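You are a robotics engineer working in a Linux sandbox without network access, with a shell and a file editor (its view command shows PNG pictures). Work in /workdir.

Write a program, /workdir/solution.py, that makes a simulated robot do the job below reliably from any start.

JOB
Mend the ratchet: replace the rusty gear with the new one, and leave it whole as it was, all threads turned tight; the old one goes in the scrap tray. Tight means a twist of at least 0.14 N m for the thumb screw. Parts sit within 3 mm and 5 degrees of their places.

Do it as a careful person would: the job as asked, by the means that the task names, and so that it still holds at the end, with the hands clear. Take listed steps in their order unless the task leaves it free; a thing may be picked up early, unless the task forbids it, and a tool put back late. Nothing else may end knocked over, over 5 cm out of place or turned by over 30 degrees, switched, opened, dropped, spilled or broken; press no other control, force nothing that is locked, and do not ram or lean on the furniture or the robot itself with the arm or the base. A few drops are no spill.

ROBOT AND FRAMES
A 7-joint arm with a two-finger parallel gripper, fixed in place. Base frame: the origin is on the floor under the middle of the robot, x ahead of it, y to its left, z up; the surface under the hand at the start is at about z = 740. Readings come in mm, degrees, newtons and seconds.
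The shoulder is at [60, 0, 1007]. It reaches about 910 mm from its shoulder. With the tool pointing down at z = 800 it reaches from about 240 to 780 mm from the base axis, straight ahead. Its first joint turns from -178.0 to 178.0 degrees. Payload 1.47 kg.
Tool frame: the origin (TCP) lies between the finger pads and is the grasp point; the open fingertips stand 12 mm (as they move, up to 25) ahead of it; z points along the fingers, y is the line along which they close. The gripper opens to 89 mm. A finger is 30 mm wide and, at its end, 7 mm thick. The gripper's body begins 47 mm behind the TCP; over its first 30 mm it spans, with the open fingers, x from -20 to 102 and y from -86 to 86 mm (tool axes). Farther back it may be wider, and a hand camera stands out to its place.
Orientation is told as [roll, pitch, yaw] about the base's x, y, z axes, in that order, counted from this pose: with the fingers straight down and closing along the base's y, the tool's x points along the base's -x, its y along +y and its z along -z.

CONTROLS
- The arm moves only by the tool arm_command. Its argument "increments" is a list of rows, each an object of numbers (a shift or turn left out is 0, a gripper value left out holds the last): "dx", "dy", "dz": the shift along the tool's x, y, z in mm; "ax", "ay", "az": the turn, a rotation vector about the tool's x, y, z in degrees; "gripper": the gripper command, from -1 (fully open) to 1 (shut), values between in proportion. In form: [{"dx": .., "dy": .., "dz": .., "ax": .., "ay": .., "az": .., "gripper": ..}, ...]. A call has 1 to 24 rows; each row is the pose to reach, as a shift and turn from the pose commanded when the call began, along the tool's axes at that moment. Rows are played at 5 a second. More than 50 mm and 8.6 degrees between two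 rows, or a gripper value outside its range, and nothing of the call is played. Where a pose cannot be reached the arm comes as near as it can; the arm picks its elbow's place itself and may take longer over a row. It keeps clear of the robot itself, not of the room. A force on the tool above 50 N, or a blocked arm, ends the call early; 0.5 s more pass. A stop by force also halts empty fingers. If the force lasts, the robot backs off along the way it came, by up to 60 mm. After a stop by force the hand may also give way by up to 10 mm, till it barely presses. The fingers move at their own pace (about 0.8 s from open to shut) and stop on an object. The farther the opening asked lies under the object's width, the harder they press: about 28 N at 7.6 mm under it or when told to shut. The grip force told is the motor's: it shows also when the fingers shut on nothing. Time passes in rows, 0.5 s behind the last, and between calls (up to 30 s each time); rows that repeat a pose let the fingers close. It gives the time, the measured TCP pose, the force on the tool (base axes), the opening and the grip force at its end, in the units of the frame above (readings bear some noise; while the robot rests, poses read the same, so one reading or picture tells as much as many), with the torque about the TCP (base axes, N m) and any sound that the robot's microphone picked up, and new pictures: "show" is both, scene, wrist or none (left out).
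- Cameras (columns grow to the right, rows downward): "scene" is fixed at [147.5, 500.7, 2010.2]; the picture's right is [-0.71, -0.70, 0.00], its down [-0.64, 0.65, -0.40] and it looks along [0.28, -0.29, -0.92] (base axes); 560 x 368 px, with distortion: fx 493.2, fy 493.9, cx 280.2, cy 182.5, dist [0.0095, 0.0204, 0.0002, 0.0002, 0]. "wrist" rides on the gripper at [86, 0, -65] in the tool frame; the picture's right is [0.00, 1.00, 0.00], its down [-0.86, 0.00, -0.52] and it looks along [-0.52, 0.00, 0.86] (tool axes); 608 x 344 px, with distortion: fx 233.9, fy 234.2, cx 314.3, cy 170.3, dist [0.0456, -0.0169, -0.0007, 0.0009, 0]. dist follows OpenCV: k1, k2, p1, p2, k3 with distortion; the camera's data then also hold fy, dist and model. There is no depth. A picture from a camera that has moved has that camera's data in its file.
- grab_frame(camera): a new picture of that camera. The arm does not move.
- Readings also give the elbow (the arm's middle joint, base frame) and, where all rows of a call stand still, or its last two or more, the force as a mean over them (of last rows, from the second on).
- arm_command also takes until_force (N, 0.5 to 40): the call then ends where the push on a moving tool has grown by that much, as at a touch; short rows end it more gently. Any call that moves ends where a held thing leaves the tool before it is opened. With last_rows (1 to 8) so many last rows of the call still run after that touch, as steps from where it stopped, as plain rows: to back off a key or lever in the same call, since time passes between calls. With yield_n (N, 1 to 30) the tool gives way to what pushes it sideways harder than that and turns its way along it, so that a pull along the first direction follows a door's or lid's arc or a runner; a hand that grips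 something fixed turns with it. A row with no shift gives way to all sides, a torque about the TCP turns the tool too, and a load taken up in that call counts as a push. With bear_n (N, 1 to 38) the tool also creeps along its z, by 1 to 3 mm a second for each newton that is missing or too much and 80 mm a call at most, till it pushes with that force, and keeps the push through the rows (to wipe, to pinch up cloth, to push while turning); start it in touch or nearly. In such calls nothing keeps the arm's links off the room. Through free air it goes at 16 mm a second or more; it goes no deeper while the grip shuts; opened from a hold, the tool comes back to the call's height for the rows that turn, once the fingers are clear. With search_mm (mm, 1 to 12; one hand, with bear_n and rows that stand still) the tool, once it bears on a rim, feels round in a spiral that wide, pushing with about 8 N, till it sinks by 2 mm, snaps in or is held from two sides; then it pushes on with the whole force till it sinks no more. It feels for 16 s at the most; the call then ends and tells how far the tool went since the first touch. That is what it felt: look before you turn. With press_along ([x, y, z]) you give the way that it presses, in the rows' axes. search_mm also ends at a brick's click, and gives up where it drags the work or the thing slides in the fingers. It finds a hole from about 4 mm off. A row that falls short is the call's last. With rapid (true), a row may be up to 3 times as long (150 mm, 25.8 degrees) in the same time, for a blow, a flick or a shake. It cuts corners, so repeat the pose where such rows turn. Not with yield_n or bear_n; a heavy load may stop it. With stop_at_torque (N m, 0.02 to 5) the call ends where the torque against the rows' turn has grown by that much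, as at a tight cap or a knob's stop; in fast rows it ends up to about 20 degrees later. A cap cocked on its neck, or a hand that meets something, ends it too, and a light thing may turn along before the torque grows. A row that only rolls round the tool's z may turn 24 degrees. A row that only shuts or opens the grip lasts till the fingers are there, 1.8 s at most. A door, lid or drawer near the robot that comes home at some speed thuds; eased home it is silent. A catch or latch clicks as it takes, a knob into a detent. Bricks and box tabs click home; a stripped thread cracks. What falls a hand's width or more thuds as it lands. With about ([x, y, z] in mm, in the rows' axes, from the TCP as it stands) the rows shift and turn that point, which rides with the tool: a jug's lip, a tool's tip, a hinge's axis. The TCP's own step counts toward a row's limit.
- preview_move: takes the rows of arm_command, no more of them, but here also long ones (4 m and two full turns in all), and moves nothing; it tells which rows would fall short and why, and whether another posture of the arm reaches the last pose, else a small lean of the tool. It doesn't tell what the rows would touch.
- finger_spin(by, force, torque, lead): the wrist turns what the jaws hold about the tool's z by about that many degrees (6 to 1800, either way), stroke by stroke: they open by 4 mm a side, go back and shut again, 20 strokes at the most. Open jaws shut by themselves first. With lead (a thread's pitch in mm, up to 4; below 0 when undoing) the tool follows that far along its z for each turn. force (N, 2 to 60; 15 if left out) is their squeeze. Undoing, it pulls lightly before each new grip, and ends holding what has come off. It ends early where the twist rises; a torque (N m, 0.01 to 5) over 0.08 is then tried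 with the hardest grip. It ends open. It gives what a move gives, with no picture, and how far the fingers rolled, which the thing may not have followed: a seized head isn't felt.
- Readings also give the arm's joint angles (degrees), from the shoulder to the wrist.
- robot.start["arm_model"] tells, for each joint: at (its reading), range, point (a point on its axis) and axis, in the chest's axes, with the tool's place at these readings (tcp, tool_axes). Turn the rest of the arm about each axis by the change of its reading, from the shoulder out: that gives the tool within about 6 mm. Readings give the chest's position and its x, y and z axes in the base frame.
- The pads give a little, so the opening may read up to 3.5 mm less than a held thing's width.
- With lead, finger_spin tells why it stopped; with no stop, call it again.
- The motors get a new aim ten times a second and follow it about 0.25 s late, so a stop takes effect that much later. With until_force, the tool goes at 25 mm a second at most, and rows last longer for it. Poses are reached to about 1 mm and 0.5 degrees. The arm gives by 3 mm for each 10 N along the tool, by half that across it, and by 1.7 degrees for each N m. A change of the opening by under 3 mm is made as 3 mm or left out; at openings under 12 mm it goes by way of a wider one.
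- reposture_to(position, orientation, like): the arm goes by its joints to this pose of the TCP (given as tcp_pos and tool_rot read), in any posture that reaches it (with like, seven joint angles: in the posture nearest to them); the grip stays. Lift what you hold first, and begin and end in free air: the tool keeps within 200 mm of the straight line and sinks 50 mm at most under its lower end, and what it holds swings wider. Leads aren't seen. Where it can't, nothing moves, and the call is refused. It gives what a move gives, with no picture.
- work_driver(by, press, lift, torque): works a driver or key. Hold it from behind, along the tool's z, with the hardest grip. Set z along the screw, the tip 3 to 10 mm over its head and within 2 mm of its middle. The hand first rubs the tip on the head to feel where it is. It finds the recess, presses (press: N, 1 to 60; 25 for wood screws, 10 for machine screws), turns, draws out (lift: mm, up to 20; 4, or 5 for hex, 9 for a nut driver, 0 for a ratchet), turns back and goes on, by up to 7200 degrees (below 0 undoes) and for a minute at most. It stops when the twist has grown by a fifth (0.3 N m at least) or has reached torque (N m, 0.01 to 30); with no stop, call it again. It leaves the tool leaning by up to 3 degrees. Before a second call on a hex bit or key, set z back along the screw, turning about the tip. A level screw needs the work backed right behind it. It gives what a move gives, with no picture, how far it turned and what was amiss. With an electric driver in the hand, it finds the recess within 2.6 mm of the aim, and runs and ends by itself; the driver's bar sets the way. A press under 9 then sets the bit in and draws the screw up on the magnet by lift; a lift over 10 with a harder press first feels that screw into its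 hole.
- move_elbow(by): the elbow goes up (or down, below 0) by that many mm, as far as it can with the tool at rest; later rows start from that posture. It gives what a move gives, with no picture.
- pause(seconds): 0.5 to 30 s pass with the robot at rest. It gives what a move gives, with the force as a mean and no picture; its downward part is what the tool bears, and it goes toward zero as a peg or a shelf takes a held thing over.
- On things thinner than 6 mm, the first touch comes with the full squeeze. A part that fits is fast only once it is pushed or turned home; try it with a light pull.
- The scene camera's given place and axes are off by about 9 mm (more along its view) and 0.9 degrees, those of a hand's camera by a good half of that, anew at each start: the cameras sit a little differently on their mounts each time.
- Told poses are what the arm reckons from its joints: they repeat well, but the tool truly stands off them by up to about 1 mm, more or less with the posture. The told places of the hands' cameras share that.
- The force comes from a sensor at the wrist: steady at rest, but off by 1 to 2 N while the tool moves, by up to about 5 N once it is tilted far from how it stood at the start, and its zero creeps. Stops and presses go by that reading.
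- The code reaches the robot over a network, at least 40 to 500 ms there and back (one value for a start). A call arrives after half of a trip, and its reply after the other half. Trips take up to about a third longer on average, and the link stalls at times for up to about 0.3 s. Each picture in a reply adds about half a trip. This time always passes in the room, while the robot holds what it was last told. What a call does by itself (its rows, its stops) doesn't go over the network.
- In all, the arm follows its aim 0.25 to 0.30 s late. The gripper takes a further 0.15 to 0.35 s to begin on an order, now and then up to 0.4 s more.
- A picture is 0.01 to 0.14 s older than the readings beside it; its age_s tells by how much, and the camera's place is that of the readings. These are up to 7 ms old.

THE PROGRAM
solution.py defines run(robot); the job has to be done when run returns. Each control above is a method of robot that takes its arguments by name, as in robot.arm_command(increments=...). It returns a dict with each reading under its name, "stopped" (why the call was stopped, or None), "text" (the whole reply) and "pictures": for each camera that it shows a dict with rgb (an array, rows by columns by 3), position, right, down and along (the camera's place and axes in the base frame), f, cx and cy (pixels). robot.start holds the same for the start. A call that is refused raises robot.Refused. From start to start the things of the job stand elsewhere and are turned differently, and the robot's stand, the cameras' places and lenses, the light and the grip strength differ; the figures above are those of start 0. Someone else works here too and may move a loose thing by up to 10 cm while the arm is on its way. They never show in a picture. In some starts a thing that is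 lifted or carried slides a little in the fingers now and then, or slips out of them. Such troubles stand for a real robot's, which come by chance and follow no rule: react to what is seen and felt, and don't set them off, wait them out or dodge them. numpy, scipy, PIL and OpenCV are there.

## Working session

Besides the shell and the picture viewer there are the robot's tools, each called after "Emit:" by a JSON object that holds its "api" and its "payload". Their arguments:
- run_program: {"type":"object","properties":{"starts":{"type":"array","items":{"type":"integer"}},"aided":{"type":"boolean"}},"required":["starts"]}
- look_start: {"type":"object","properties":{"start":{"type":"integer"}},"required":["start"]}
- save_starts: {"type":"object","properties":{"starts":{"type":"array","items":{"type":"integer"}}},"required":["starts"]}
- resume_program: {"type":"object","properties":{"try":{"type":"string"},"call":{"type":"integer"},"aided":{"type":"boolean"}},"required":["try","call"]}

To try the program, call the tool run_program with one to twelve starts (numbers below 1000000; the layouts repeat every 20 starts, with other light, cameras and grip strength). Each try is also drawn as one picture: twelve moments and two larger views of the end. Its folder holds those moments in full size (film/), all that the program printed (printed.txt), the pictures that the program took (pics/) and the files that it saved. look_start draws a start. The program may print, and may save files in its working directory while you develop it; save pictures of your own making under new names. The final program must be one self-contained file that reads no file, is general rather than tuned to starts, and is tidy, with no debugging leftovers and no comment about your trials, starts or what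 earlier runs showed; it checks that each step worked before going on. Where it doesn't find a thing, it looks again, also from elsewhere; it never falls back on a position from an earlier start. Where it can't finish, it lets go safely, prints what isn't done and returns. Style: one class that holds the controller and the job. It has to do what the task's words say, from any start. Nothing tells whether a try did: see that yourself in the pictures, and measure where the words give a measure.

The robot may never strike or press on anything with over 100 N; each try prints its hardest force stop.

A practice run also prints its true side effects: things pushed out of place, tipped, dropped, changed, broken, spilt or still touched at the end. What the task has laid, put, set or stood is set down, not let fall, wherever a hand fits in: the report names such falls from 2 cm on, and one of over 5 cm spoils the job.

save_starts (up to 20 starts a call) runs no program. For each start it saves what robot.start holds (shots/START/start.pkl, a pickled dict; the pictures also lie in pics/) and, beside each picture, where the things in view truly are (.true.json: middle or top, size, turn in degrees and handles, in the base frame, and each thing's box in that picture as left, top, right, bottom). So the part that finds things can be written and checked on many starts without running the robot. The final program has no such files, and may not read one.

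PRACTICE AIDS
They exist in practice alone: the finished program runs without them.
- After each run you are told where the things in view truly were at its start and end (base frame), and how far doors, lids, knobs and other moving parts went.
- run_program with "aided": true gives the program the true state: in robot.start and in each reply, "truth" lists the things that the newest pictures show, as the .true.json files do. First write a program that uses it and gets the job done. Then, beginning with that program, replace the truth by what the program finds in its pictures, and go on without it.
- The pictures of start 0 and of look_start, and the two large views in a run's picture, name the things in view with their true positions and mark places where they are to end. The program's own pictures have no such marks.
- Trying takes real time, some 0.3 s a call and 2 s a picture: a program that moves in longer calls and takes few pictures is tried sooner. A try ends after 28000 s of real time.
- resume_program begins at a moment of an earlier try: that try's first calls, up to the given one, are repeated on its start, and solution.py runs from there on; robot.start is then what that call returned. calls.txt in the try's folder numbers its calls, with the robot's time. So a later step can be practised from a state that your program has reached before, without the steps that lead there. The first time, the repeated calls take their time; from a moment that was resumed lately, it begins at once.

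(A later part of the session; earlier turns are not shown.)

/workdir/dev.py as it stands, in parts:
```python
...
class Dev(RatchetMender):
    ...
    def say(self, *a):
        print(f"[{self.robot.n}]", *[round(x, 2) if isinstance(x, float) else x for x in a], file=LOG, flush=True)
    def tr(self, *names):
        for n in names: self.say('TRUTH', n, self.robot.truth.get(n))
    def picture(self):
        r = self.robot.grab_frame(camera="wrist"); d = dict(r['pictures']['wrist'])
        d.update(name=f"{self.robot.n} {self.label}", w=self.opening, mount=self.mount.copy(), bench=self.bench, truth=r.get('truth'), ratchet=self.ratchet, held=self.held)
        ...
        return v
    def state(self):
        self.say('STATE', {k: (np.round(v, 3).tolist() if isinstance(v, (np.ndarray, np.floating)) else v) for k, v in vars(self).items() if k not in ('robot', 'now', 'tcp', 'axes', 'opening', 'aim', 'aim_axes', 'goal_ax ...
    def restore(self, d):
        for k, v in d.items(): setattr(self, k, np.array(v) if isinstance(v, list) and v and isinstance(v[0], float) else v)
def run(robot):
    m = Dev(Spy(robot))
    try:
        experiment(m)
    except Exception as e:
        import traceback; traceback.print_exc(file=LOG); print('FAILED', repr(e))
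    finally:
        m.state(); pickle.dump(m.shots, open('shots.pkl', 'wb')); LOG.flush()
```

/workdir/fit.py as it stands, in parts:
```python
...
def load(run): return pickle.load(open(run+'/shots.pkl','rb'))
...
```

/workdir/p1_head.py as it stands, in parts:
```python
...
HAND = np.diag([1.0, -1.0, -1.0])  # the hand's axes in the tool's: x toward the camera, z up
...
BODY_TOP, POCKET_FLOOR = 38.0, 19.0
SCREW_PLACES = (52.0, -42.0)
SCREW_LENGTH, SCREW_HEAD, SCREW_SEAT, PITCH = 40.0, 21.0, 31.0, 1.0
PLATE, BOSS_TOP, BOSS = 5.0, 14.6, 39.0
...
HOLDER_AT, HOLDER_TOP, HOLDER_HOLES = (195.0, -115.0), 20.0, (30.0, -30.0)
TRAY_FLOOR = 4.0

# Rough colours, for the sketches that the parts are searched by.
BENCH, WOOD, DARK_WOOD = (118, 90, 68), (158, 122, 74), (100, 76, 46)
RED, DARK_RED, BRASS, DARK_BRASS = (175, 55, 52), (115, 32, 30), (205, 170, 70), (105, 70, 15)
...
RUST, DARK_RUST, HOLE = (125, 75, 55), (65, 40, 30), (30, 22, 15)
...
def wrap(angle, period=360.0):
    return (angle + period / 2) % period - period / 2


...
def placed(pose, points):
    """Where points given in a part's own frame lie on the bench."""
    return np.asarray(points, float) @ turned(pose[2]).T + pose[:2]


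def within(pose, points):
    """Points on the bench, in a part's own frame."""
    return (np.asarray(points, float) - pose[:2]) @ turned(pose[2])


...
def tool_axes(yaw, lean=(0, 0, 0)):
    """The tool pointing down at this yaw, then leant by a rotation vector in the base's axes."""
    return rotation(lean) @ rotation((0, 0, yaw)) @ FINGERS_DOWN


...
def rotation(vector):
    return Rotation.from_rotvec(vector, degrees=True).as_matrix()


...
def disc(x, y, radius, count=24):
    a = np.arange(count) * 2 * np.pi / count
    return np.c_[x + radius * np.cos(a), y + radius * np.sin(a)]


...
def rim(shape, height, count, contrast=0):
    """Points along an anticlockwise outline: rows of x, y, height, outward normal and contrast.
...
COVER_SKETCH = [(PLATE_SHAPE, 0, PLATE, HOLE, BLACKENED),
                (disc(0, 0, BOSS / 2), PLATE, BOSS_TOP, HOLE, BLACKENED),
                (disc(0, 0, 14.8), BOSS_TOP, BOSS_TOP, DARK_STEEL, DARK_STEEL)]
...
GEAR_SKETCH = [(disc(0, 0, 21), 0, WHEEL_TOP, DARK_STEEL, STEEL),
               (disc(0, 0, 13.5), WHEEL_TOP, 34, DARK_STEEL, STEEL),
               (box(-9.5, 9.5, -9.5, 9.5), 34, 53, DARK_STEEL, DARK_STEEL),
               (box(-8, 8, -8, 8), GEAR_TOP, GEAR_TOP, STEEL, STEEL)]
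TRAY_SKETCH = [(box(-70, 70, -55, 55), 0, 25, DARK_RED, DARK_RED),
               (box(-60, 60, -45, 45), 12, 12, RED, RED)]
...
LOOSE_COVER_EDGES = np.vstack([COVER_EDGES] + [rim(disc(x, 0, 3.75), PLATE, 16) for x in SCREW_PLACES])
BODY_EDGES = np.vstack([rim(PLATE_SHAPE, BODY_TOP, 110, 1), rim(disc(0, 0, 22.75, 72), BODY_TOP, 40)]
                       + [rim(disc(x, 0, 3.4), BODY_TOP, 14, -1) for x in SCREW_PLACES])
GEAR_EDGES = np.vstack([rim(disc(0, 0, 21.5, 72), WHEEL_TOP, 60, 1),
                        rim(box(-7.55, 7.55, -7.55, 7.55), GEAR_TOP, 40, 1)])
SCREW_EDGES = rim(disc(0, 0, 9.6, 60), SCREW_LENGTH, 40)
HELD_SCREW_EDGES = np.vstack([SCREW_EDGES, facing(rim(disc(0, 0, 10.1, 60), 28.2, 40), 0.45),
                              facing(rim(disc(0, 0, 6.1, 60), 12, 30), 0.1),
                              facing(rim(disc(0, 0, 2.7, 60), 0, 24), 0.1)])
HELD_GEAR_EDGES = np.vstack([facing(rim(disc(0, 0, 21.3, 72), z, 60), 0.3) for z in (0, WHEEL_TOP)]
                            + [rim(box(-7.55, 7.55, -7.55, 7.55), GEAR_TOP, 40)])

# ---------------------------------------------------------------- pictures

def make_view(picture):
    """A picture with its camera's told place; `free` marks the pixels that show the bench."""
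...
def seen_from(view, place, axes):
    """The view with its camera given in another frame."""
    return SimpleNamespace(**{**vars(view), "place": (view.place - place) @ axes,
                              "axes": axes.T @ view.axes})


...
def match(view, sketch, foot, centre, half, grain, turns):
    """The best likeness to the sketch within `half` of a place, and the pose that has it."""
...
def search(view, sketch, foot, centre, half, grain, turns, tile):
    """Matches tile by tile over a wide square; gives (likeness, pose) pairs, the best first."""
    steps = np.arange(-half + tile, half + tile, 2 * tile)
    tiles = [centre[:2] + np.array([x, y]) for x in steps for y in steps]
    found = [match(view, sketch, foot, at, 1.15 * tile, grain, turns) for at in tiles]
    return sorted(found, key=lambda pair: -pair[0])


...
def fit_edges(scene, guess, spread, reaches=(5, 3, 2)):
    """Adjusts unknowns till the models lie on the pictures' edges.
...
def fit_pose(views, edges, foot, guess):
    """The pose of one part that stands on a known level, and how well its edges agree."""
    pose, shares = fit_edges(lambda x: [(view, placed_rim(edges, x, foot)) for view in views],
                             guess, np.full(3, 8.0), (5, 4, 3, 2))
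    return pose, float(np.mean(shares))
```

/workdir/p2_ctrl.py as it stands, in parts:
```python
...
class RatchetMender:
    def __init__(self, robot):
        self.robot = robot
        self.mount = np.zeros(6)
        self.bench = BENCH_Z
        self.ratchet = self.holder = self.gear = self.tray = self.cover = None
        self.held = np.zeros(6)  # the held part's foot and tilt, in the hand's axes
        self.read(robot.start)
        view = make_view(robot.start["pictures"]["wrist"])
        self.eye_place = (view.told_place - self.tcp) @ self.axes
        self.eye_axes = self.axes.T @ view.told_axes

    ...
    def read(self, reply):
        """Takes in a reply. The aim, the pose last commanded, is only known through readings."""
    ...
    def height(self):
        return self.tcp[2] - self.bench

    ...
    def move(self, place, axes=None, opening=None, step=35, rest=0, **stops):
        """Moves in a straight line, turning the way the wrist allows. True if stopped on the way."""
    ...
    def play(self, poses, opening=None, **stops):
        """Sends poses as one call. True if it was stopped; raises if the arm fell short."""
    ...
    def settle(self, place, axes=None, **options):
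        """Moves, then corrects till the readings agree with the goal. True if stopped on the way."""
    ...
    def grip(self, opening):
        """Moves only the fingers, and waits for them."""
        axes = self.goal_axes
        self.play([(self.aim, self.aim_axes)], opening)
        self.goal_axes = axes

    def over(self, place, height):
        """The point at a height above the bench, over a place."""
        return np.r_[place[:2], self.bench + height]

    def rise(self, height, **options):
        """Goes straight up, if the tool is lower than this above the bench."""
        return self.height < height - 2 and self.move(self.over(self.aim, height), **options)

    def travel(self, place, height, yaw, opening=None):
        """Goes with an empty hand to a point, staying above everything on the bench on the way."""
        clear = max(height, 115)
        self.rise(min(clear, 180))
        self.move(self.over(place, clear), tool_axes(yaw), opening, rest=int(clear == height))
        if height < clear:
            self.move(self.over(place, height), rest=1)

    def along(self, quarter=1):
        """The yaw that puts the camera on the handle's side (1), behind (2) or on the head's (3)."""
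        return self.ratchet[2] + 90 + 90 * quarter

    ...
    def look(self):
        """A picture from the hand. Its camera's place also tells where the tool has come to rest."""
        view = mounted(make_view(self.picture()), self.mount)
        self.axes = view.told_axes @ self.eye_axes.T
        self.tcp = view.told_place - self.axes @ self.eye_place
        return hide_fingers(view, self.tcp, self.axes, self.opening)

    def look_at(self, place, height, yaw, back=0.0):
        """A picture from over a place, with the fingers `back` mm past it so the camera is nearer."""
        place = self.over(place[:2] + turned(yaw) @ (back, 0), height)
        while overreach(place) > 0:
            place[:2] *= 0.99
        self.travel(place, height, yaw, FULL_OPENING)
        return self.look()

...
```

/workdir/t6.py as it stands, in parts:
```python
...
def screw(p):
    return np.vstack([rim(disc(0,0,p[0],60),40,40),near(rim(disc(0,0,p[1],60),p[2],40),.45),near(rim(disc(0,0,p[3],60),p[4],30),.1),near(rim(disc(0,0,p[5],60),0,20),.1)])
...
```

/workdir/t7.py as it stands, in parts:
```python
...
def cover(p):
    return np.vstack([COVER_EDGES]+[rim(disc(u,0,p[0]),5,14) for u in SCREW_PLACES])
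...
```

View /workdir/v/m.png

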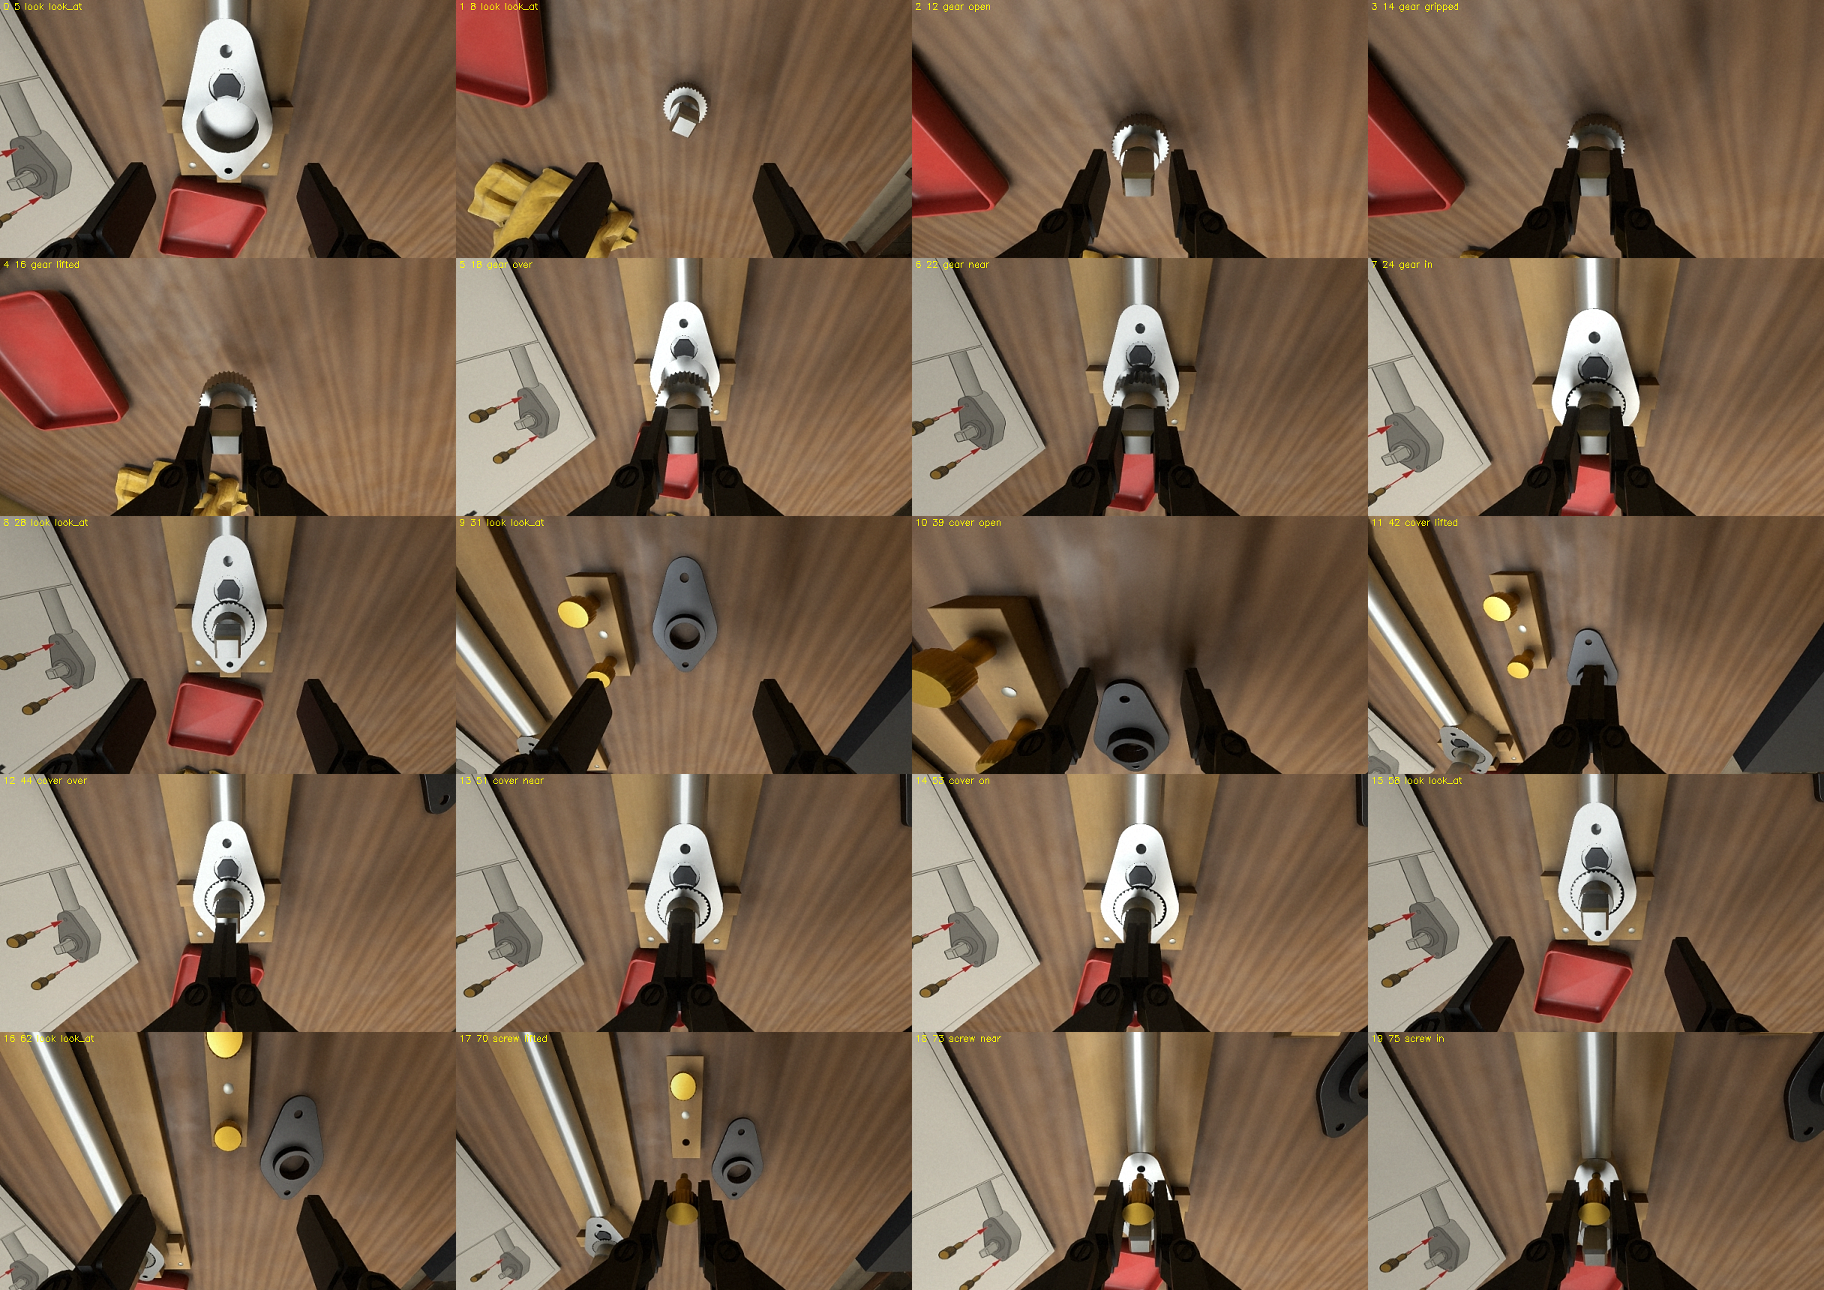

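```bash
cd /workdir && python3 - <<'EOF'
s=open('p1_head.py').read()
s=s.replace('''TRAY_SKETCH =''','''OLD_GEAR_SKETCH = [prism[:3] + (DARK_RUST, RUST) for prism in GEAR_SKETCH]
SCREW_SKETCH = [(disc(0, 0, 6), 12, 28, DARK_BRASS, DARK_BRASS), (disc(0, 0, 10), 28, 40, DARK_BRASS, BRASS)]
TRAY_SKETCH =''')
s=s.replace('''SCREW_EDGES = rim''','''OLD_GEAR_EDGES = GEAR_EDGES * [1, 1, 1, 1, 1, 0]
SCREW_EDGES = rim''',1)
s=s.replace('''

# ---------------------------------------------------------------- pictures''','''
# For each loose part: its models, the turn after which it looks the same, the width at which
# it is gripped, and how far above its foot the tool stands then.
SCREW = dict(sketch=SCREW_SKETCH, edges=SCREW_EDGES, held_edges=HELD_SCREW_EDGES,
             period=1, width=21.0, hold=50.0)
COVER = dict(sketch=COVER_SKETCH, edges=LOOSE_COVER_EDGES, held_edges=LOOSE_COVER_EDGES,
             period=360, width=40.0, hold=30.5)
NEW_GEAR = dict(sketch=GEAR_SKETCH, edges=GEAR_EDGES, held_edges=HELD_GEAR_EDGES,
                period=90, width=19.0, hold=61.0)
OLD_GEAR = dict(NEW_GEAR, sketch=OLD_GEAR_SKETCH, edges=OLD_GEAR_EDGES)


# ---------------------------------------------------------------- pictures''')
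s=s.replace('''TRAY_FLOOR = 4.0
''','''TRAY_FLOOR = 4.0
THREAD, THREAD_START = 12.0, 37.0  # a screw's thread length; its foot's height as the thread takes
CLEAR = 80.0  # a carried part's foot passes over everything at this height
''')
open('p1_head.py','w').write(s)
s=open('p2_ctrl.py').read()
s=s.replace('''        self.ratchet = self.holder = self.gear = self.tray = self.cover = None
        self.held = np.zeros(6)  # the held part's foot and tilt, in the hand's axes
''','''        self.ratchet = self.holder = self.tray = None
        self.screws = [SimpleNamespace(name=f"the {end} thumb screw", seat=seat, hole=hole, **SCREW)
                       for end, seat, hole in zip(("inner", "outer"), SCREW_PLACES, HOLDER_HOLES)]
        self.cover = SimpleNamespace(name="the cover", **COVER)
        self.old_gear = SimpleNamespace(name="the rusty gear", **OLD_GEAR)
        self.new_gear = SimpleNamespace(name="the new gear", pose=None, foot=0.0, **NEW_GEAR)
        self.part = None  # what the hand holds
        self.held = self.seen = np.zeros(6)  # its foot and tilt in the hand: as reckoned, as pictured
''')
open('p2_ctrl.py','w').write(s)
EOF
cat > p3_job.py <<'EOF'

    # ------------------------------------------------------------ finding loose things

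    def lookouts(self):
        """Pictures from high up that between them cover the bench round the ratchet."""
        for place in ((-20, -60), (-170, -70), (150, -130), (300, -130)):
            yield self.look_at(placed(self.ratchet, place), 300, self.along())

    def spot(self, part, place):
        """Looks closely for a part near a place, and notes its pose. True if it is there."""
        view = self.look_at(place, 115, self.along(), back=15)
        foot = self.bench + part.foot
        score, pose = match(view, part.sketch, foot, place, 70, 2, np.arange(0, part.period, 10))
        _, pose = match(view, part.sketch, foot, pose, 6, 1, pose[2] + np.arange(-6, 7, 3))
        pose, share = fit_pose([view], part.edges, foot, pose)
        self.say('spot', part.name, score, pose, share); self.tr(part)
        if score < 0.45 or share < 0.6:
            return False
        part.pose = pose
        return True

    def locate(self, part):
        """Finds a part on the bench: where it was last seen, else by looking all round."""
        part.foot = 0.0
        if part.pose is not None and self.spot(part, part.pose):
            return
        for view in self.lookouts():
            found = search(view, part.sketch, self.bench, placed(self.ratchet, (40, -70)), 360, 2.5,
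                           np.arange(0, part.period, 20), 45)
            self.say('locate', part.name, [(round(s, 2), within(self.ratchet, p[:2]).round()) for s, p in found[:3]])
            for score, pose in found[:2]:
                if score > 0.55 and self.spot(part, pose):
                    return
        raise RuntimeError(f"{part.name} can't be found")

    def tray_in(self, view, centre, half):
        score, pose = search(view, TRAY_SKETCH, self.bench, centre, half, 4, np.arange(0, 180, 10), 90)[0]
        self.say('tray', score, pose)
        return pose if score > 0.5 else None

    def locate_tray(self):
        for view in self.lookouts():
            self.tray = self.tray_in(view, placed(self.ratchet, (-100, -60)), 360)
            if self.tray is not None:
                return
        raise RuntimeError("the scrap tray can't be found")

    # ------------------------------------------------------------ handling a part

    def in_hand(self, part, guesses):
        """The part's foot and tilt in the hand's axes as a picture shows them, and how surely."""
        view, hand = self.look(), self.axes @ HAND

        def scene(x):
            return [(seen_from(view, self.tcp + hand @ x[:3], hand @ rotation(x[3:])), part.held_edges)]

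        spread = np.array([3, 1.5, 3, 0.5, 4, 0.1 if part.period == 1 else 3])
        best = (guesses[0], 0.0)
        for guess in guesses:
            pose, (share,) = fit_edges(scene, guess, spread, (6, 4, 3, 2))
            if share > best[1]:
                best = (pose, share)
            if share > 0.8:
                break
        self.say('in hand', part.name, best[0], best[1]); self.tr(part)
        return best

    def reckon_hold(self, part):
        """The part's foot and tilt in the hand's axes, going by where both stand."""
        hand = self.axes @ HAND
        turn = self.yaw + 180 + wrap(part.pose[2] - self.yaw - 180, part.period)
        tilt = Rotation.from_matrix(hand.T @ rotation((0, 0, turn))).as_rotvec(degrees=True)
        return np.r_[(self.over(part.pose, part.foot) - self.tcp) @ hand, tilt]

    def reach_for(self, part, yaw):
        """Puts the open fingers round a part, and makes sure that it is between them."""
        self.travel(part.pose, part.foot + part.hold + 36, yaw, part.width + 17)
        if self.settle(self.over(part.pose, part.foot + part.hold), until_force=6):
            raise RuntimeError(f"the fingers met something on the way to {part.name}")
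        self.held = self.reckon_hold(part)
        self.seen, share = self.in_hand(part, [self.held])
        if share < 0.45 or np.linalg.norm((self.seen - self.held)[:2]) > 3:
            raise RuntimeError(f"{part.name} isn't where it was seen")

    def take(self, part, yaw):
        self.reach_for(part, yaw)
        self.grip(0)
        self.part = part
        self.held[1] = self.seen[1] = 0
        self.check_grip()

    def check_grip(self):
        if abs(self.opening - self.part.width) > 4:
            raise RuntimeError(f"{self.part.name} isn't in the fingers")

    def check_hold(self):
        """Looks whether the held part has slid, and allows for it if so."""
        self.check_grip()
        guesses = [self.seen + (-tilt * self.part.hold / 90, 0, -slide, 0, tilt, 0)
                   for slide in (0, 4, 8) for tilt in (0, -8, 8, -16, 16)]
        seen, share = self.in_hand(self.part, guesses)
        slid = np.abs(seen - self.seen) > (1.2, 9, 1.5, 9, 2, 9)
        if share > 0.55 and (self.part is self.cover or slid.any()):
            self.held = seen if self.part is self.cover else self.held + seen - self.seen
            self.seen = seen

    def pose_for(self, place, height, yaw):
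        """The tool's place and axes that stand the held part upright with its foot at a point."""
        hand = tool_axes(yaw) @ HAND @ rotation(self.held[3:]).T
        return self.over(place, height) - hand @ self.held[:3], hand @ HAND

    @property
    def foot(self):
        """The held part's foot: its place on the bench and its height."""
        return self.tcp + self.axes @ HAND @ self.held[:3] - (0, 0, self.bench)

    def lift(self):
        """Draws the held part straight up till it clears everything."""
        up = np.array([0, 0, 1.0])
        if self.move(self.aim + 25 * up, step=5, until_force=12):
            self.check_grip()
            raise RuntimeError(f"{self.part.name} doesn't come free")
        self.move(self.aim + (CLEAR - self.foot[2]) * up, step=15)
        self.check_grip()

    def carry(self, place, yaw, height=CLEAR):
        """Takes the held part to a place and, if that is lower, down to a height."""
        for level in dict.fromkeys((CLEAR, height)):
            stopped = self.move(*self.pose_for(place, level, yaw), step=25, rest=1)
            self.check_hold()
            if stopped:
                raise RuntimeError(f"{self.part.name} met something on the way")

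    def lower(self, place, yaw, height):
        """Lowers the held part gently till it touches; gives how far it is then above a height."""
        self.move(*self.pose_for(place, height - 6, yaw), step=2, until_force=4)
        self.check_grip()
        self.say('lowered', self.foot, height); self.tr(self.part)
        return self.foot[2] - height

    def insert(self, place, yaw, rim_height, seat):
        """Puts the held part into a hole, feeling for it if it lands on the rim."""
        self.carry(place, yaw, rim_height + 8)
        for reach in (2, 4, 0):
            self.settle(*self.pose_for(place, rim_height + 3, yaw), until_force=4)
            if self.lower(place, yaw, seat) < 2.5:
                return
            if reach:
                self.play([(self.aim, self.aim_axes)] * 3, bear_n=8, search_mm=reach)
                self.check_hold()
                self.say('searched', self.foot); self.tr(self.part)
                if self.foot[2] < seat + 2.5:
                    return
        raise RuntimeError(f"{self.part.name} doesn't go in")

    def release(self, foot):
        """Lets go of the part where it stands, and leaves it straight up."""
        part, self.part = self.part, None
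        part.pose, part.foot = np.r_[self.foot[:2], self.yaw + 180 + self.held[5]], foot
        self.grip(part.width + 17)
        self.rise(115)

    # ------------------------------------------------------------ the steps of the job

    def spin(self, **options):
        return self.read(self.robot.finger_spin(force=15, **options))["stopped"] or ""

    def unscrew(self, screw):
        screw.pose, screw.foot = np.r_[placed(self.ratchet, (screw.seat, 0)), 0], SCREW_SEAT
        self.reach_for(screw, self.along())
        bias = self.seen - self.held
        for _ in range(5):
            self.spin(by=-1800, lead=-PITCH)
            if abs(self.opening - screw.width) < 4:
                break
            self.settle(self.over(screw.pose, SCREW_SEAT + screw.hold), tool_axes(self.yaw))
        else:
            raise RuntimeError(f"{screw.name} doesn't come out")
        self.part = screw
        self.seen, _ = self.in_hand(screw, [np.array([0, 0, z - screw.hold, 0, 0, 0]) for z in (2, -2, 6)])
        self.held = self.seen - bias
        self.lift()

    def park(self, screw):
        self.insert(placed(self.holder, (screw.hole, 0)), self.yaw, HOLDER_TOP, HOLDER_TOP - THREAD)
        self.release(HOLDER_TOP - THREAD)

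    def take_cover_off(self):
        self.cover.pose, self.cover.foot = self.ratchet, BODY_TOP
        self.take(self.cover, self.along())
        self.lift()
        place = placed(self.ratchet, (310, -130))
        self.carry(place, self.along(), 30)
        self.lower(place, self.along(), 0)
        self.release(0)

    def scrap_old_gear(self):
        self.locate_tray()
        self.old_gear.pose, self.old_gear.foot = self.ratchet, POCKET_FLOOR
        self.take(self.old_gear, self.along())
        self.lift()
        self.carry(self.tray, self.along(), 35)
        self.lower(self.tray, self.along(), TRAY_FLOOR)
        self.release(TRAY_FLOOR)

    def see_body(self):
        """Measures the open ratchet anew, as it has some play in its cradle."""
        view = self.look_at(self.ratchet, 105, self.along(), back=15)
        pose, share = fit_pose([view], BODY_EDGES, self.bench, self.ratchet)
        self.say('body', pose, share)
        if share < 0.6:
            raise RuntimeError("the ratchet's open head can't be made out")
        self.ratchet = pose
        return view

    def fit_new_gear(self):
        self.see_body()
        gear = self.new_gear
        self.locate(gear)
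        aside = -45 if within(self.ratchet, gear.pose[:2])[1] > 0 else 0  # keeps off the leaflet
        self.take(gear, self.along() + aside + wrap(gear.pose[2] - self.along() - aside, 90))
        self.lift()
        self.insert(self.ratchet, self.along(), BODY_TOP, POCKET_FLOOR)
        self.release(POCKET_FLOOR)

    def fit_cover(self):
        self.see_body()
        self.locate(self.cover)
        self.take(self.cover, self.cover.pose[2] + 180)
        self.lift()
        self.carry(self.ratchet, self.along())
        self.settle(*self.pose_for(self.ratchet, CLEAR - 2, self.along()))
        self.move(*self.pose_for(self.ratchet, BODY_TOP + 4, self.along()), step=3, until_force=4)
        self.settle(*self.pose_for(self.ratchet, BODY_TOP + 3, self.along()), until_force=4)
        self.lower(self.ratchet, self.along(), BODY_TOP)
        self.release(BODY_TOP)
        self.spot(self.cover, self.ratchet)
        self.say('cover off by', within(self.ratchet, placed(self.cover.pose, [(x, 0) for x in SCREW_PLACES])).ravel())

    def fit_screw(self, screw):
        if not self.spot(screw, screw.pose):
            raise RuntimeError(f"{screw.name} isn't in the holder")
        self.take(screw, self.along())
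        self.lift()
        self.insert(placed(self.ratchet, (screw.seat, 0)), self.along(), BODY_TOP + PLATE, THREAD_START)
EOF
python3 - <<'EOF'
d=open('/workdir/dev.py').read()
d=d.replace('''        for n in names: self.say('TRUTH', n, self.robot.truth.get(n))''','''        for n in names:
            if not isinstance(n, str): n = {'the cover': 'cover plate', 'the rusty gear': 'rusty gear', 'the new gear': 'new gear'}.get(n.name, 'thumb screw')
            if self.robot.truth: self.say('   TRUTH', n, self.robot.truth.get(n))''')
a=d.index('    def state(self)'); b=d.index('def run(robot)')
d=d[:a]+'''    def state(self):
        r = lambda v: np.round(v, 3).tolist() if isinstance(v, (np.ndarray, np.floating)) else v
        st = {k: r(getattr(self, k)) for k in ('mount', 'bench', 'ratchet', 'holder', 'tray', 'held', 'seen')}
        st['parts'] = [(r(getattr(p, 'pose', None)), r(getattr(p, 'foot', 0))) for p in self.parts()]
        st['part'] = [i for i, p in enumerate(self.parts()) if p is self.part]
        self.say('STATE', st)
    def parts(self): return self.screws + [self.cover, self.old_gear, self.new_gear]
    def restore(self, d):
        A = lambda v: np.array(v) if isinstance(v, list) else v
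        for k, v in d.items():
            if k == 'parts':
                for p, (pose, foot) in zip(self.parts(), v): p.pose, p.foot = A(pose), foot
            elif k == 'part': self.part = self.parts()[v[0]] if v else None
            else: setattr(self, k, A(v))
'''+d[b:]
open('/workdir/dev.py','w').write(d)
EOF
cat > x.py <<'EOF'
def experiment(m):
    m.restore({'mount': [5.373, 3.57, 3.262, 0.348, 0.234, -0.346], 'bench': 740.6, 'ratchet': [630.728, 91.013, 270.271], 'holder': [515.963, -104.661, 270.247],
      'parts':[([516.,-134.7,0],8.),([516.,-74.7,0],8.),([441.,-100,270],0.),([481.,-220,270],0.),(None,0.)]})
    for step in (m.fit_new_gear,m.fit_cover):
        for _ in range(3):
            try: step(); break
            except RuntimeError as e: m.say('RETRY',e)
        m.state()
    m.fit_screw(m.screws[0]); m.state()
    m.spin(by=720,lead=1,torque=0.2); m.look('spun'); m.tr('thumb screw','cover plate')
EOF
cat > b.sh <<'EOF'
cat p1_head.py p2_ctrl.py p3_job.py dev.py x.py > solution.py; python3 -c "import solution"; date
EOF
sh b.sh
```

```text
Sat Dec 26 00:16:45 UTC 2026
```

Emit:
{"api": "resume_program", "payload": {"try": "008_start13", "call": 143, "aided": true}}

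```text
start 13: the program ran to its end; ended at 716 s after 104 calls; force stops 0; side effects: none; picture: runs/010_start13/film.png
truly, at the start (base frame, mm): new gear middle [485.0, 332.0, 767.0], turned -117.0 degrees; cover plate middle [630.0, 83.0, 785.0], turned -90.0 degrees; thumb screw middle [630.0, 132.0, 791.0], turned -90.0 degrees; thumb screw middle [630.0, 38.0, 791.0], turned -90.0 degrees; rusty gear middle [630.0, 90.0, 786.0], turned -90.0 degrees; scrap tray top [658.0, 250.0, 744.0], turned 72.0 degrees; ratchet body middle [630.0, -83.0, 765.0], turned -90.0 degrees
truly, at the end (base frame, mm): new gear middle [630.0, 91.0, 786.0], turned -90.0 degrees; cover plate middle [630.0, 83.0, 785.0], turned -90.0 degrees; thumb screw middle [630.0, 38.0, 795.0], turned 87.0 degrees; scrap tray top [658.0, 250.0, 744.0], turned 72.0 degrees; ratchet body middle [630.0, -83.0, 765.0], turned -90.0 degrees; scrap tray middle [658.0, 250.0, 752.0], turned 72.0 degrees; ratchet leaflet middle [869.0, 0.0, 873.0], turned -86.0 degrees
```

```bash
cd /workdir && cat > lg.sh <<'EOF'
grep -v '^    #[0-9]* arm_command [0-9]* {} .*s)$' runs/$1/log.txt | cut -c1-${2:-220}
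EOF
sh lg.sh 010_start13 420
```

```text
[5] body [630.44  90.74 270.27] 0.96
[8] locate the new gear [(0.69, array([-243., -143.])), (0.65, array([-239., -143.])), (0.62, array([-243., -149.]))]
[10] spot the new gear 0.77 [485.29 333.78  63.41] 0.9
[10]    TRUTH new gear [([485.0, 332.0, 767.0], -117.0, 0)]
    #13 arm_command 3 {'until_force': 6} t544.9 [485.4, 334.0, 801.3] [0.0, -0.1, 63.3] F[-0.4, 0.0, 0.6] T0.0 w36.4/0.1 j3.9,156.5 (2s)
[14] in hand the new gear [  0.79  -0.15 -60.54  -0.17  -0.72   0.33] 0.9
[14]    TRUTH new gear [([485.0, 332.0, 767.0], -117.0, 0)]
    #16 arm_command 6 {'until_force': 12} t548.6 [485.1, 334.0, 827.1] [0.1, 0.0, 63.5] F[0.1, 0.2, -2.8] T0.0 w18.8/22.3 j4.0,156.0 (2s)
    #18 arm_command 13 {} t552.6 [565.6, 199.9, 881.1] [0.1, -0.1, 78.1] F[0.0, 0.2, 0.4] T0.0 w0.0/16.8 j0.5,123.5 (2s) stopped in row 7: the held thing left the tool; the commanded pose is now the measured one
[18] RETRY the new gear isn't in the fingers
[21] body [630.59  90.74 270.24] 0.96
[24] spot the new gear 0.43 [522.29 255.79  89.06] 0.31
[24]    TRUTH new gear [([523.0, 249.0, 767.0], -107.0, 0)]
[27] locate the new gear [(0.79, array([-158., -108.])), (0.66, array([-154., -108.])), (0.46, array([ -0., -11.]))]
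[29] spot the new gear 0.34 [529.91 305.39  74.56] 0.87
[29]    TRUTH new gear [([530.0, 306.0, 768.0], -106.0, 0)]
[31] spot the new gear 0.3 [554.79 191.21  89.38] 0.16
[31]    TRUTH new gear [([531.0, 320.0, 768.0], -105.0, 0)]
[34] locate the new gear [(0.75, array([-231., -100.])), (0.75, array([-227.,  -99.])), (0.46, array([-89., 140.]))]
[36] spot the new gear 0.8 [531.89 321.08  75.15] 0.9
[36]    TRUTH new gear [([531.0, 320.0, 768.0], -105.0, 0)]
    #39 arm_command 3 {'until_force': 6} t580.9 [531.3, 320.9, 801.7] [0.0, 0.0, 75.2] F[-0.1, 0.1, 0.4] T0.0 w35.6/0.1 j0.2,139.2 (2s)
    #40 arm_command 2 {'until_force': 6} t582.1 [532.7, 322.0, 802.1] [-0.1, 0.0, 75.2] F[-0.2, 0.0, 0.4] T0.0 w35.6/0.1 j0.2,139.2 (1s)
    #41 arm_command 2 {'until_force': 6} t583.1 [531.3, 320.7, 801.8] [-0.1, 0.0, 75.2] F[-0.1, -0.2, 0.2] T0.0 w35.6/0.0 j0.2,139.2 (1s)
    #42 arm_command 2 {'until_force': 6} t584.3 [531.4, 320.8, 801.8] [-0.1, 0.0, 75.2] F[-0.3, -0.2, 0.3] T0.0 w35.6/0.0 j0.2,139.2 (1s)
[43] in hand the new gear [ -0.49   0.17 -61.16  -0.03  -0.28  -0.14] 0.9
[43]    TRUTH new gear [([531.0, 320.0, 768.0], -105.0, 0)]
    #45 arm_command 6 {'until_force': 12} t587.8 [531.3, 320.8, 825.5] [0.2, 0.1, 75.0] F[-0.5, -0.1, -3.3] T0.02 w18.8/22.0 j0.1,139.2 (2s)
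[48] in hand the new gear [ -0.72   0.11 -61.2   -0.03  -0.01   0.16] 0.83
[48]    TRUTH new gear [([630.0, 90.0, 847.0], -90.0, 0)]
[50] in hand the new gear [ -0.69   0.18 -61.19   0.    -0.04   0.16] 0.8
[50]    TRUTH new gear [([629.0, 90.0, 813.0], -90.0, 0)]
    #51 arm_command 2 {'until_force': 4} t595.4 [630.8, 90.8, 842.9] [0.0, 0.1, 90.2] F[0.0, -0.1, -2.8] T0.01 w18.8/21.7 j-2.5,98.0 (1s)
    #52 arm_command 2 {'until_force': 4} t596.5 [630.7, 90.0, 843.2] [0.0, -0.4, 90.2] F[-0.2, 0.1, -3.0] T0.01 w18.8/21.7 j-2.3,97.4 (1s)
    #53 arm_command 2 {'until_force': 4} t597.6 [630.6, 90.0, 843.1] [-0.5, 0.2, 90.2] F[-0.3, -0.1, -3.0] T0.0 w18.8/21.8 j-2.6,98.0 (1s)
    #54 arm_command 2 {'until_force': 4} t598.7 [630.4, 90.5, 842.7] [0.0, 0.1, 90.2] F[-0.2, 0.2, -3.1] T0.01 w18.8/21.6 j-2.5,97.9 (1s)
    #55 arm_command 14 {'until_force': 4} t602.2 [630.5, 90.7, 820.6] [0.0, 0.1, 90.2] F[-0.2, 0.0, -1.7] T0.01 w18.8/21.1 j-2.6,97.8 (3s) stopped in row 14: TOUCH
[55] lowered [630.5   90.99  18.8 ] 19.0
[55]    TRUTH new gear [([630.0, 90.0, 787.0], -90.0, 0)]
[57] STATE {'mount': [5.373, 3.57, 3.262, 0.348, 0.234, -0.346], 'bench': 740.6, 'ratchet': [630.594, 90.74, 270.241], 'holder': [515.963, -104.661, 270.247], 'tray': None, 'held': [-0.396, 0.0, -61.201, -0.1, -0.0, -0.051], 'seen': [-0.487, 0.0, -61.163, -0.028, -0.282, -0.138], 'parts': [([516.0, -134.7, 0.0], 8.0), ([516.0, -74.7, 0.0], 8.0), ([441.0, -100.0, 270.0], 0.0), ([481.0, -220.0, 270.0], 0.0), ([630.499,
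[60] body [630.56  90.79 270.28] 0.94
[63] spot the cover 0.69 [ 441.74 -100.1   269.99] 0.89
[63]    TRUTH cover plate [([441.0, -107.0, 747.0], -90.0, 0)]
    #66 arm_command 3 {'until_force': 6} t616.7 [441.7, -100.2, 770.9] [-0.1, 0.0, 90.0] F[-0.1, -0.1, 0.7] T0.02 w56.8/0.0 j-12.6,72.3 (2s)
[67] in hand the cover [ -0.6    0.07 -30.21  -0.09  -0.5   -0.12] 0.88
[67]    TRUTH cover plate [([441.0, -107.0, 747.0], -90.0, 0)]
    #69 arm_command 6 {'until_force': 12} t620.9 [441.9, -99.9, 795.9] [-0.1, 0.0, 90.0] F[-0.3, -0.2, -1.3] T0.0 w40.0/21.9 j-13.3,73.9 (2s)
[72] in hand the cover [  0.57  -0.19 -29.21  -0.23  -1.33  -0.31] 0.83
[72]    TRUTH cover plate [([630.0, 83.0, 827.0], -90.0, 0)]
    #77 arm_command 13 {'until_force': 4} t633.7 [630.6, 90.7, 811.7] [-0.1, -1.4, 90.7] F[-0.1, -0.2, -1.4] T0.0 w40.0/21.9 j-2.7,95.5 (3s)
    #78 arm_command 2 {'until_force': 4} t634.9 [630.5, 90.9, 811.1] [-0.1, -1.4, 90.7] F[-0.2, -0.2, -1.2] T0.0 w40.0/21.7 j-2.7,95.5 (1s)
    #79 arm_command 5 {'until_force': 4} t636.3 [631.0, 91.1, 809.3] [-0.1, -1.4, 90.7] F[-0.4, 0.1, -1.4] T0.0 w40.0/21.8 j-2.7,95.5 (2s) stopped in row 4: TOUCH
[79] lowered [630.86  91.25  39.49] 38.0
[79]    TRUTH cover plate [([630.0, 84.0, 786.0], -90.0, 0)]
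[83] spot the cover 0.51 [631.03  87.89 267.33] 0.34
[83]    TRUTH cover plate [([631.0, 84.0, 785.0], -90.0, 0)]
[83] cover off by [ 51.54   0.3  -42.46   0.29]
[83] STATE {'mount': [5.373, 3.57, 3.262, 0.348, 0.234, -0.346], 'bench': 740.6, 'ratchet': [630.565, 90.787, 270.282], 'holder': [515.963, -104.661, 270.247], 'tray': None, 'held': [0.566, -0.193, -29.209, -0.233, -1.329, -0.313], 'seen': [0.566, -0.193, -29.209, -0.233, -1.329, -0.313], 'parts': [([516.0, -134.7, 0.0], 8.0), ([516.0, -74.7, 0.0], 8.0), ([630.857, 91.246, 270.285], 38.0), ([481.0, -220.0, 270.0], 0.
[85] spot the inner thumb screw 0.83 [515.7  -75.     2.96] 1.0
[85]    TRUTH thumb screw [([515.0, -75.0, 768.0], 88.0, 0), ([516.0, -135.0, 768.0], 87.0, 0)]
    #88 arm_command 3 {'until_force': 6} t649.0 [516.2, -74.7, 798.4] [0.2, 0.1, 90.1] F[-0.5, -0.1, 0.6] T0.0 w38.4/0.1 j-9.7,77.7 (2s)
    #89 arm_command 2 {'until_force': 6} t650.2 [516.2, -74.7, 798.7] [0.1, 0.1, 90.1] F[-0.4, -0.1, 0.5] T0.01 w38.4/0.1 j-9.7,77.7 (1s)
    #90 arm_command 2 {'until_force': 6} t651.3 [515.7, -75.7, 798.8] [-0.4, 0.1, 90.6] F[-0.3, 0.1, 0.6] T0.01 w38.4/0.0 j-9.7,77.0 (1s)
    #91 arm_command 2 {'until_force': 6} t652.4 [516.0, -74.6, 798.8] [0.1, 0.1, 90.6] F[-0.3, 0.1, 0.4] T0.0 w38.4/0.1 j-9.7,77.3 (1s)
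[92] in hand the inner thumb screw [ -0.63  -0.1  -50.49  -0.06   0.08  -0.64] 0.81
[92]    TRUTH thumb screw [([515.0, -75.0, 768.0], 88.0, 0), ([516.0, -135.0, 768.0], 87.0, 0)]
    #94 arm_command 6 {'until_force': 12} t656.2 [515.3, -74.9, 823.6] [0.1, 0.1, 90.1] F[-0.1, -0.1, -0.1] T0.0 w20.8/22.2 j-10.2,78.4 (2s)
[97] in hand the inner thumb screw [ -0.51  -0.01 -50.06   0.05   0.43  -0.64] 0.98
[97]    TRUTH thumb screw [([630.0, 38.0, 840.0], 88.0, 0)]
[99] in hand the inner thumb screw [ -0.62   0.04 -50.39   0.03   0.12  -0.64] 0.95
[99]    TRUTH thumb screw [([630.0, 38.0, 812.0], 89.0, 0)]
    #100 arm_command 2 {'until_force': 4} t663.3 [631.2, 38.9, 837.2] [0.0, 0.0, 91.2] F[-0.3, -0.2, 0.3] T0.0 w20.8/22.2 j-5.2,90.7 (1s)
    #101 arm_command 2 {'until_force': 4} t664.4 [631.2, 39.0, 837.2] [0.0, 0.0, 90.7] F[-0.2, -0.1, 0.4] T0.01 w20.8/22.3 j-5.3,91.2 (1s)
    #102 arm_command 8 {'until_force': 4} t666.4 [630.7, 39.2, 827.8] [0.1, 0.0, 90.7] F[-0.3, 0.0, 0.8] T0.01 w20.8/21.8 j-5.3,91.1 (2s) stopped in row 6: TOUCH
[102] lowered [630.62  38.88  37.  ] 37.0
[102]    TRUTH thumb screw [([630.0, 38.0, 797.0], 88.0, 0)]
[102] STATE {'mount': [5.373, 3.57, 3.262, 0.348, 0.234, -0.346], 'bench': 740.6, 'ratchet': [630.565, 90.787, 270.282], 'holder': [515.963, -104.661, 270.247], 'tray': None, 'held': [0.314, 0.0, -50.201, 0.099, 0.101, -0.636], 'seen': [-0.628, 0.0, -50.489, -0.059, 0.08, -0.636], 'parts': [([515.704, -75.005, 2.964], 8.0), ([516.0, -74.7, 0.0], 8.0), ([630.857, 91.246, 270.285], 38.0), ([481.0, -220.0, 270.0], 0.0),
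    #103 finger_spin 0 {'force': 15, 'by': 720, 'lead': 1, 'torque': 0.2} t715.6 [631.0, 39.0, 824.4] [0.8, 0.5, 90.3] F[-0.1, 0.2, 0.6] T0.01 w31.6/0.1 j-12.1,89.0 (51s) fingers rolled: 720.0 strokes: 6
[104]    TRUTH thumb screw [([630.0, 38.0, 795.0], 87.0, 0)]
[104]    TRUTH cover plate [([630.0, 83.0, 785.0], -90.0, 0)]
[104] STATE {'mount': [5.373, 3.57, 3.262, 0.348, 0.234, -0.346], 'bench': 740.6, 'ratchet': [630.565, 90.787, 270.282], 'holder': [515.963, -104.661, 270.247], 'tray': None, 'held': [0.314, 0.0, -50.201, 0.099, 0.101, -0.636], 'seen': [-0.628, 0.0, -50.489, -0.059, 0.08, -0.636], 'parts': [([515.704, -75.005, 2.964], 8.0), ([516.0, -74.7, 0.0], 8.0), ([630.857, 91.246, 270.285], 38.0), ([481.0, -220.0, 270.0], 0.0),
```

```bash
cd /workdir && python3 - <<'EOF'
d=open('dev.py').read()
d=d.replace("    def parts(self)","""    def load(self, run, call):
        lines = [l for l in open(f'/workdir/runs/{run}/log.txt') if l.startswith(f'[{call}] STATE')]
        self.restore(eval(lines[0].split('STATE')[1]))
    def parts(self)""")
open('dev.py','w').write(d)
import re
st=[l for l in open('runs/010_start13/log.txt') if l.startswith('[104] STATE')][0].split('STATE')[1]
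open('x.py','w').write('''def experiment(m):
    m.restore(%s)
    m.part=None
    for _ in range(4):
        why=m.spin(by=1800,lead=1,torque=0.2); m.say(m.now['text']); m.look('spun'); m.tr('thumb screw','cover plate')
        if why: break
    m.grip(0)
    for t in (0.05,0.1,0.16):
        m.move(m.aim,tool_axes(m.yaw-1),stop_at_torque=t); m.say(m.now['wrist_torque'])
        m.play([(m.aim,tool_axes(m.yaw-k)) for k in np.arange(1,9)*0.5],stop_at_torque=t); m.say(m.now['wrist_torque'],m.now['text'][-300:])
    m.grip(38); m.rise(115); m.look(); m.tr('thumb screw','cover plate','ratchet body')
'''%st.strip())
EOF
sh b.sh; cat runs/010_start13/calls.txt | tail -3
```

```text
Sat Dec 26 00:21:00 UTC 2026
245 666.4 s arm_command
246 715.6 s finger_spin
247 715.7 s grab_frame
```

Emit:
{"api": "resume_program", "payload": {"try": "010_start13", "call": 104, "aided": true}}

```text
start 13: the program ran to its end; ended at 488 s after 11 calls; force stops 0; side effects: none; picture: runs/011_start13/film.png
truly, at the start (base frame, mm): new gear middle [485.0, 332.0, 767.0], turned -117.0 degrees; cover plate middle [630.0, 83.0, 785.0], turned -90.0 degrees; thumb screw middle [630.0, 132.0, 791.0], turned -90.0 degrees; thumb screw middle [630.0, 38.0, 791.0], turned -90.0 degrees; rusty gear middle [630.0, 90.0, 786.0], turned -90.0 degrees; scrap tray top [658.0, 250.0, 744.0], turned 72.0 degrees; ratchet body middle [630.0, -83.0, 765.0], turned -90.0 degrees
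truly, at the end (base frame, mm): new gear middle [485.0, 332.0, 767.0], turned -117.0 degrees; cover plate middle [441.0, -107.0, 747.0], turned -90.0 degrees; rusty gear middle [630.0, 90.0, 786.0], turned -90.0 degrees; scrap tray top [658.0, 250.0, 744.0], turned 72.0 degrees; scrap tray middle [658.0, 250.0, 752.0], turned 72.0 degrees; ratchet body middle [630.0, -83.0, 765.0], turned -90.0 degrees; ratchet leaflet middle [869.0, 0.0, 873.0], turned -86.0 degrees; yellow t-shirt middle [673.0, 530.0, 772.0], its own corners (two of the hem, then the upper outer ends) [[594.0, 525.0, 741.0], [666.0, 534.0, 741.0], [722.0, 431.0, 741.0], [618.0, 606.0, 741.0]], the middle of its top edge [756.0, 507.0, 745.0], 20% lying open
```

Emit:
{"api": "resume_program", "payload": {"try": "010_start13", "call": 247, "aided": true}}

```text
start 13: the program ran to its end; ended at 685 s after 12 calls; force stops 0; side effects: none; picture: runs/012_start13/film.png
truly, at the start (base frame, mm): new gear middle [485.0, 332.0, 767.0], turned -117.0 degrees; cover plate middle [630.0, 83.0, 785.0], turned -90.0 degrees; thumb screw middle [630.0, 132.0, 791.0], turned -90.0 degrees; thumb screw middle [630.0, 38.0, 791.0], turned -90.0 degrees; rusty gear middle [630.0, 90.0, 786.0], turned -90.0 degrees; scrap tray top [658.0, 250.0, 744.0], turned 72.0 degrees; ratchet body middle [630.0, -83.0, 765.0], turned -90.0 degrees
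truly, at the end (base frame, mm): new gear middle [755.0, 50.0, 758.0], turned 10.0 degrees; thumb screw middle [515.0, -75.0, 768.0], turned 88.0 degrees; thumb screw middle [516.0, -135.0, 768.0], turned 87.0 degrees; rusty gear middle [481.0, -220.0, 768.0], turned -90.0 degrees; scrap tray top [658.0, 250.0, 744.0], turned 72.0 degrees; ratchet body middle [630.0, -83.0, 765.0], turned -90.0 degrees; ratchet leaflet middle [870.0, 0.0, 873.0], turned -86.0 degrees; scrap tray middle [658.0, 250.0, 752.0], turned 72.0 degrees
```

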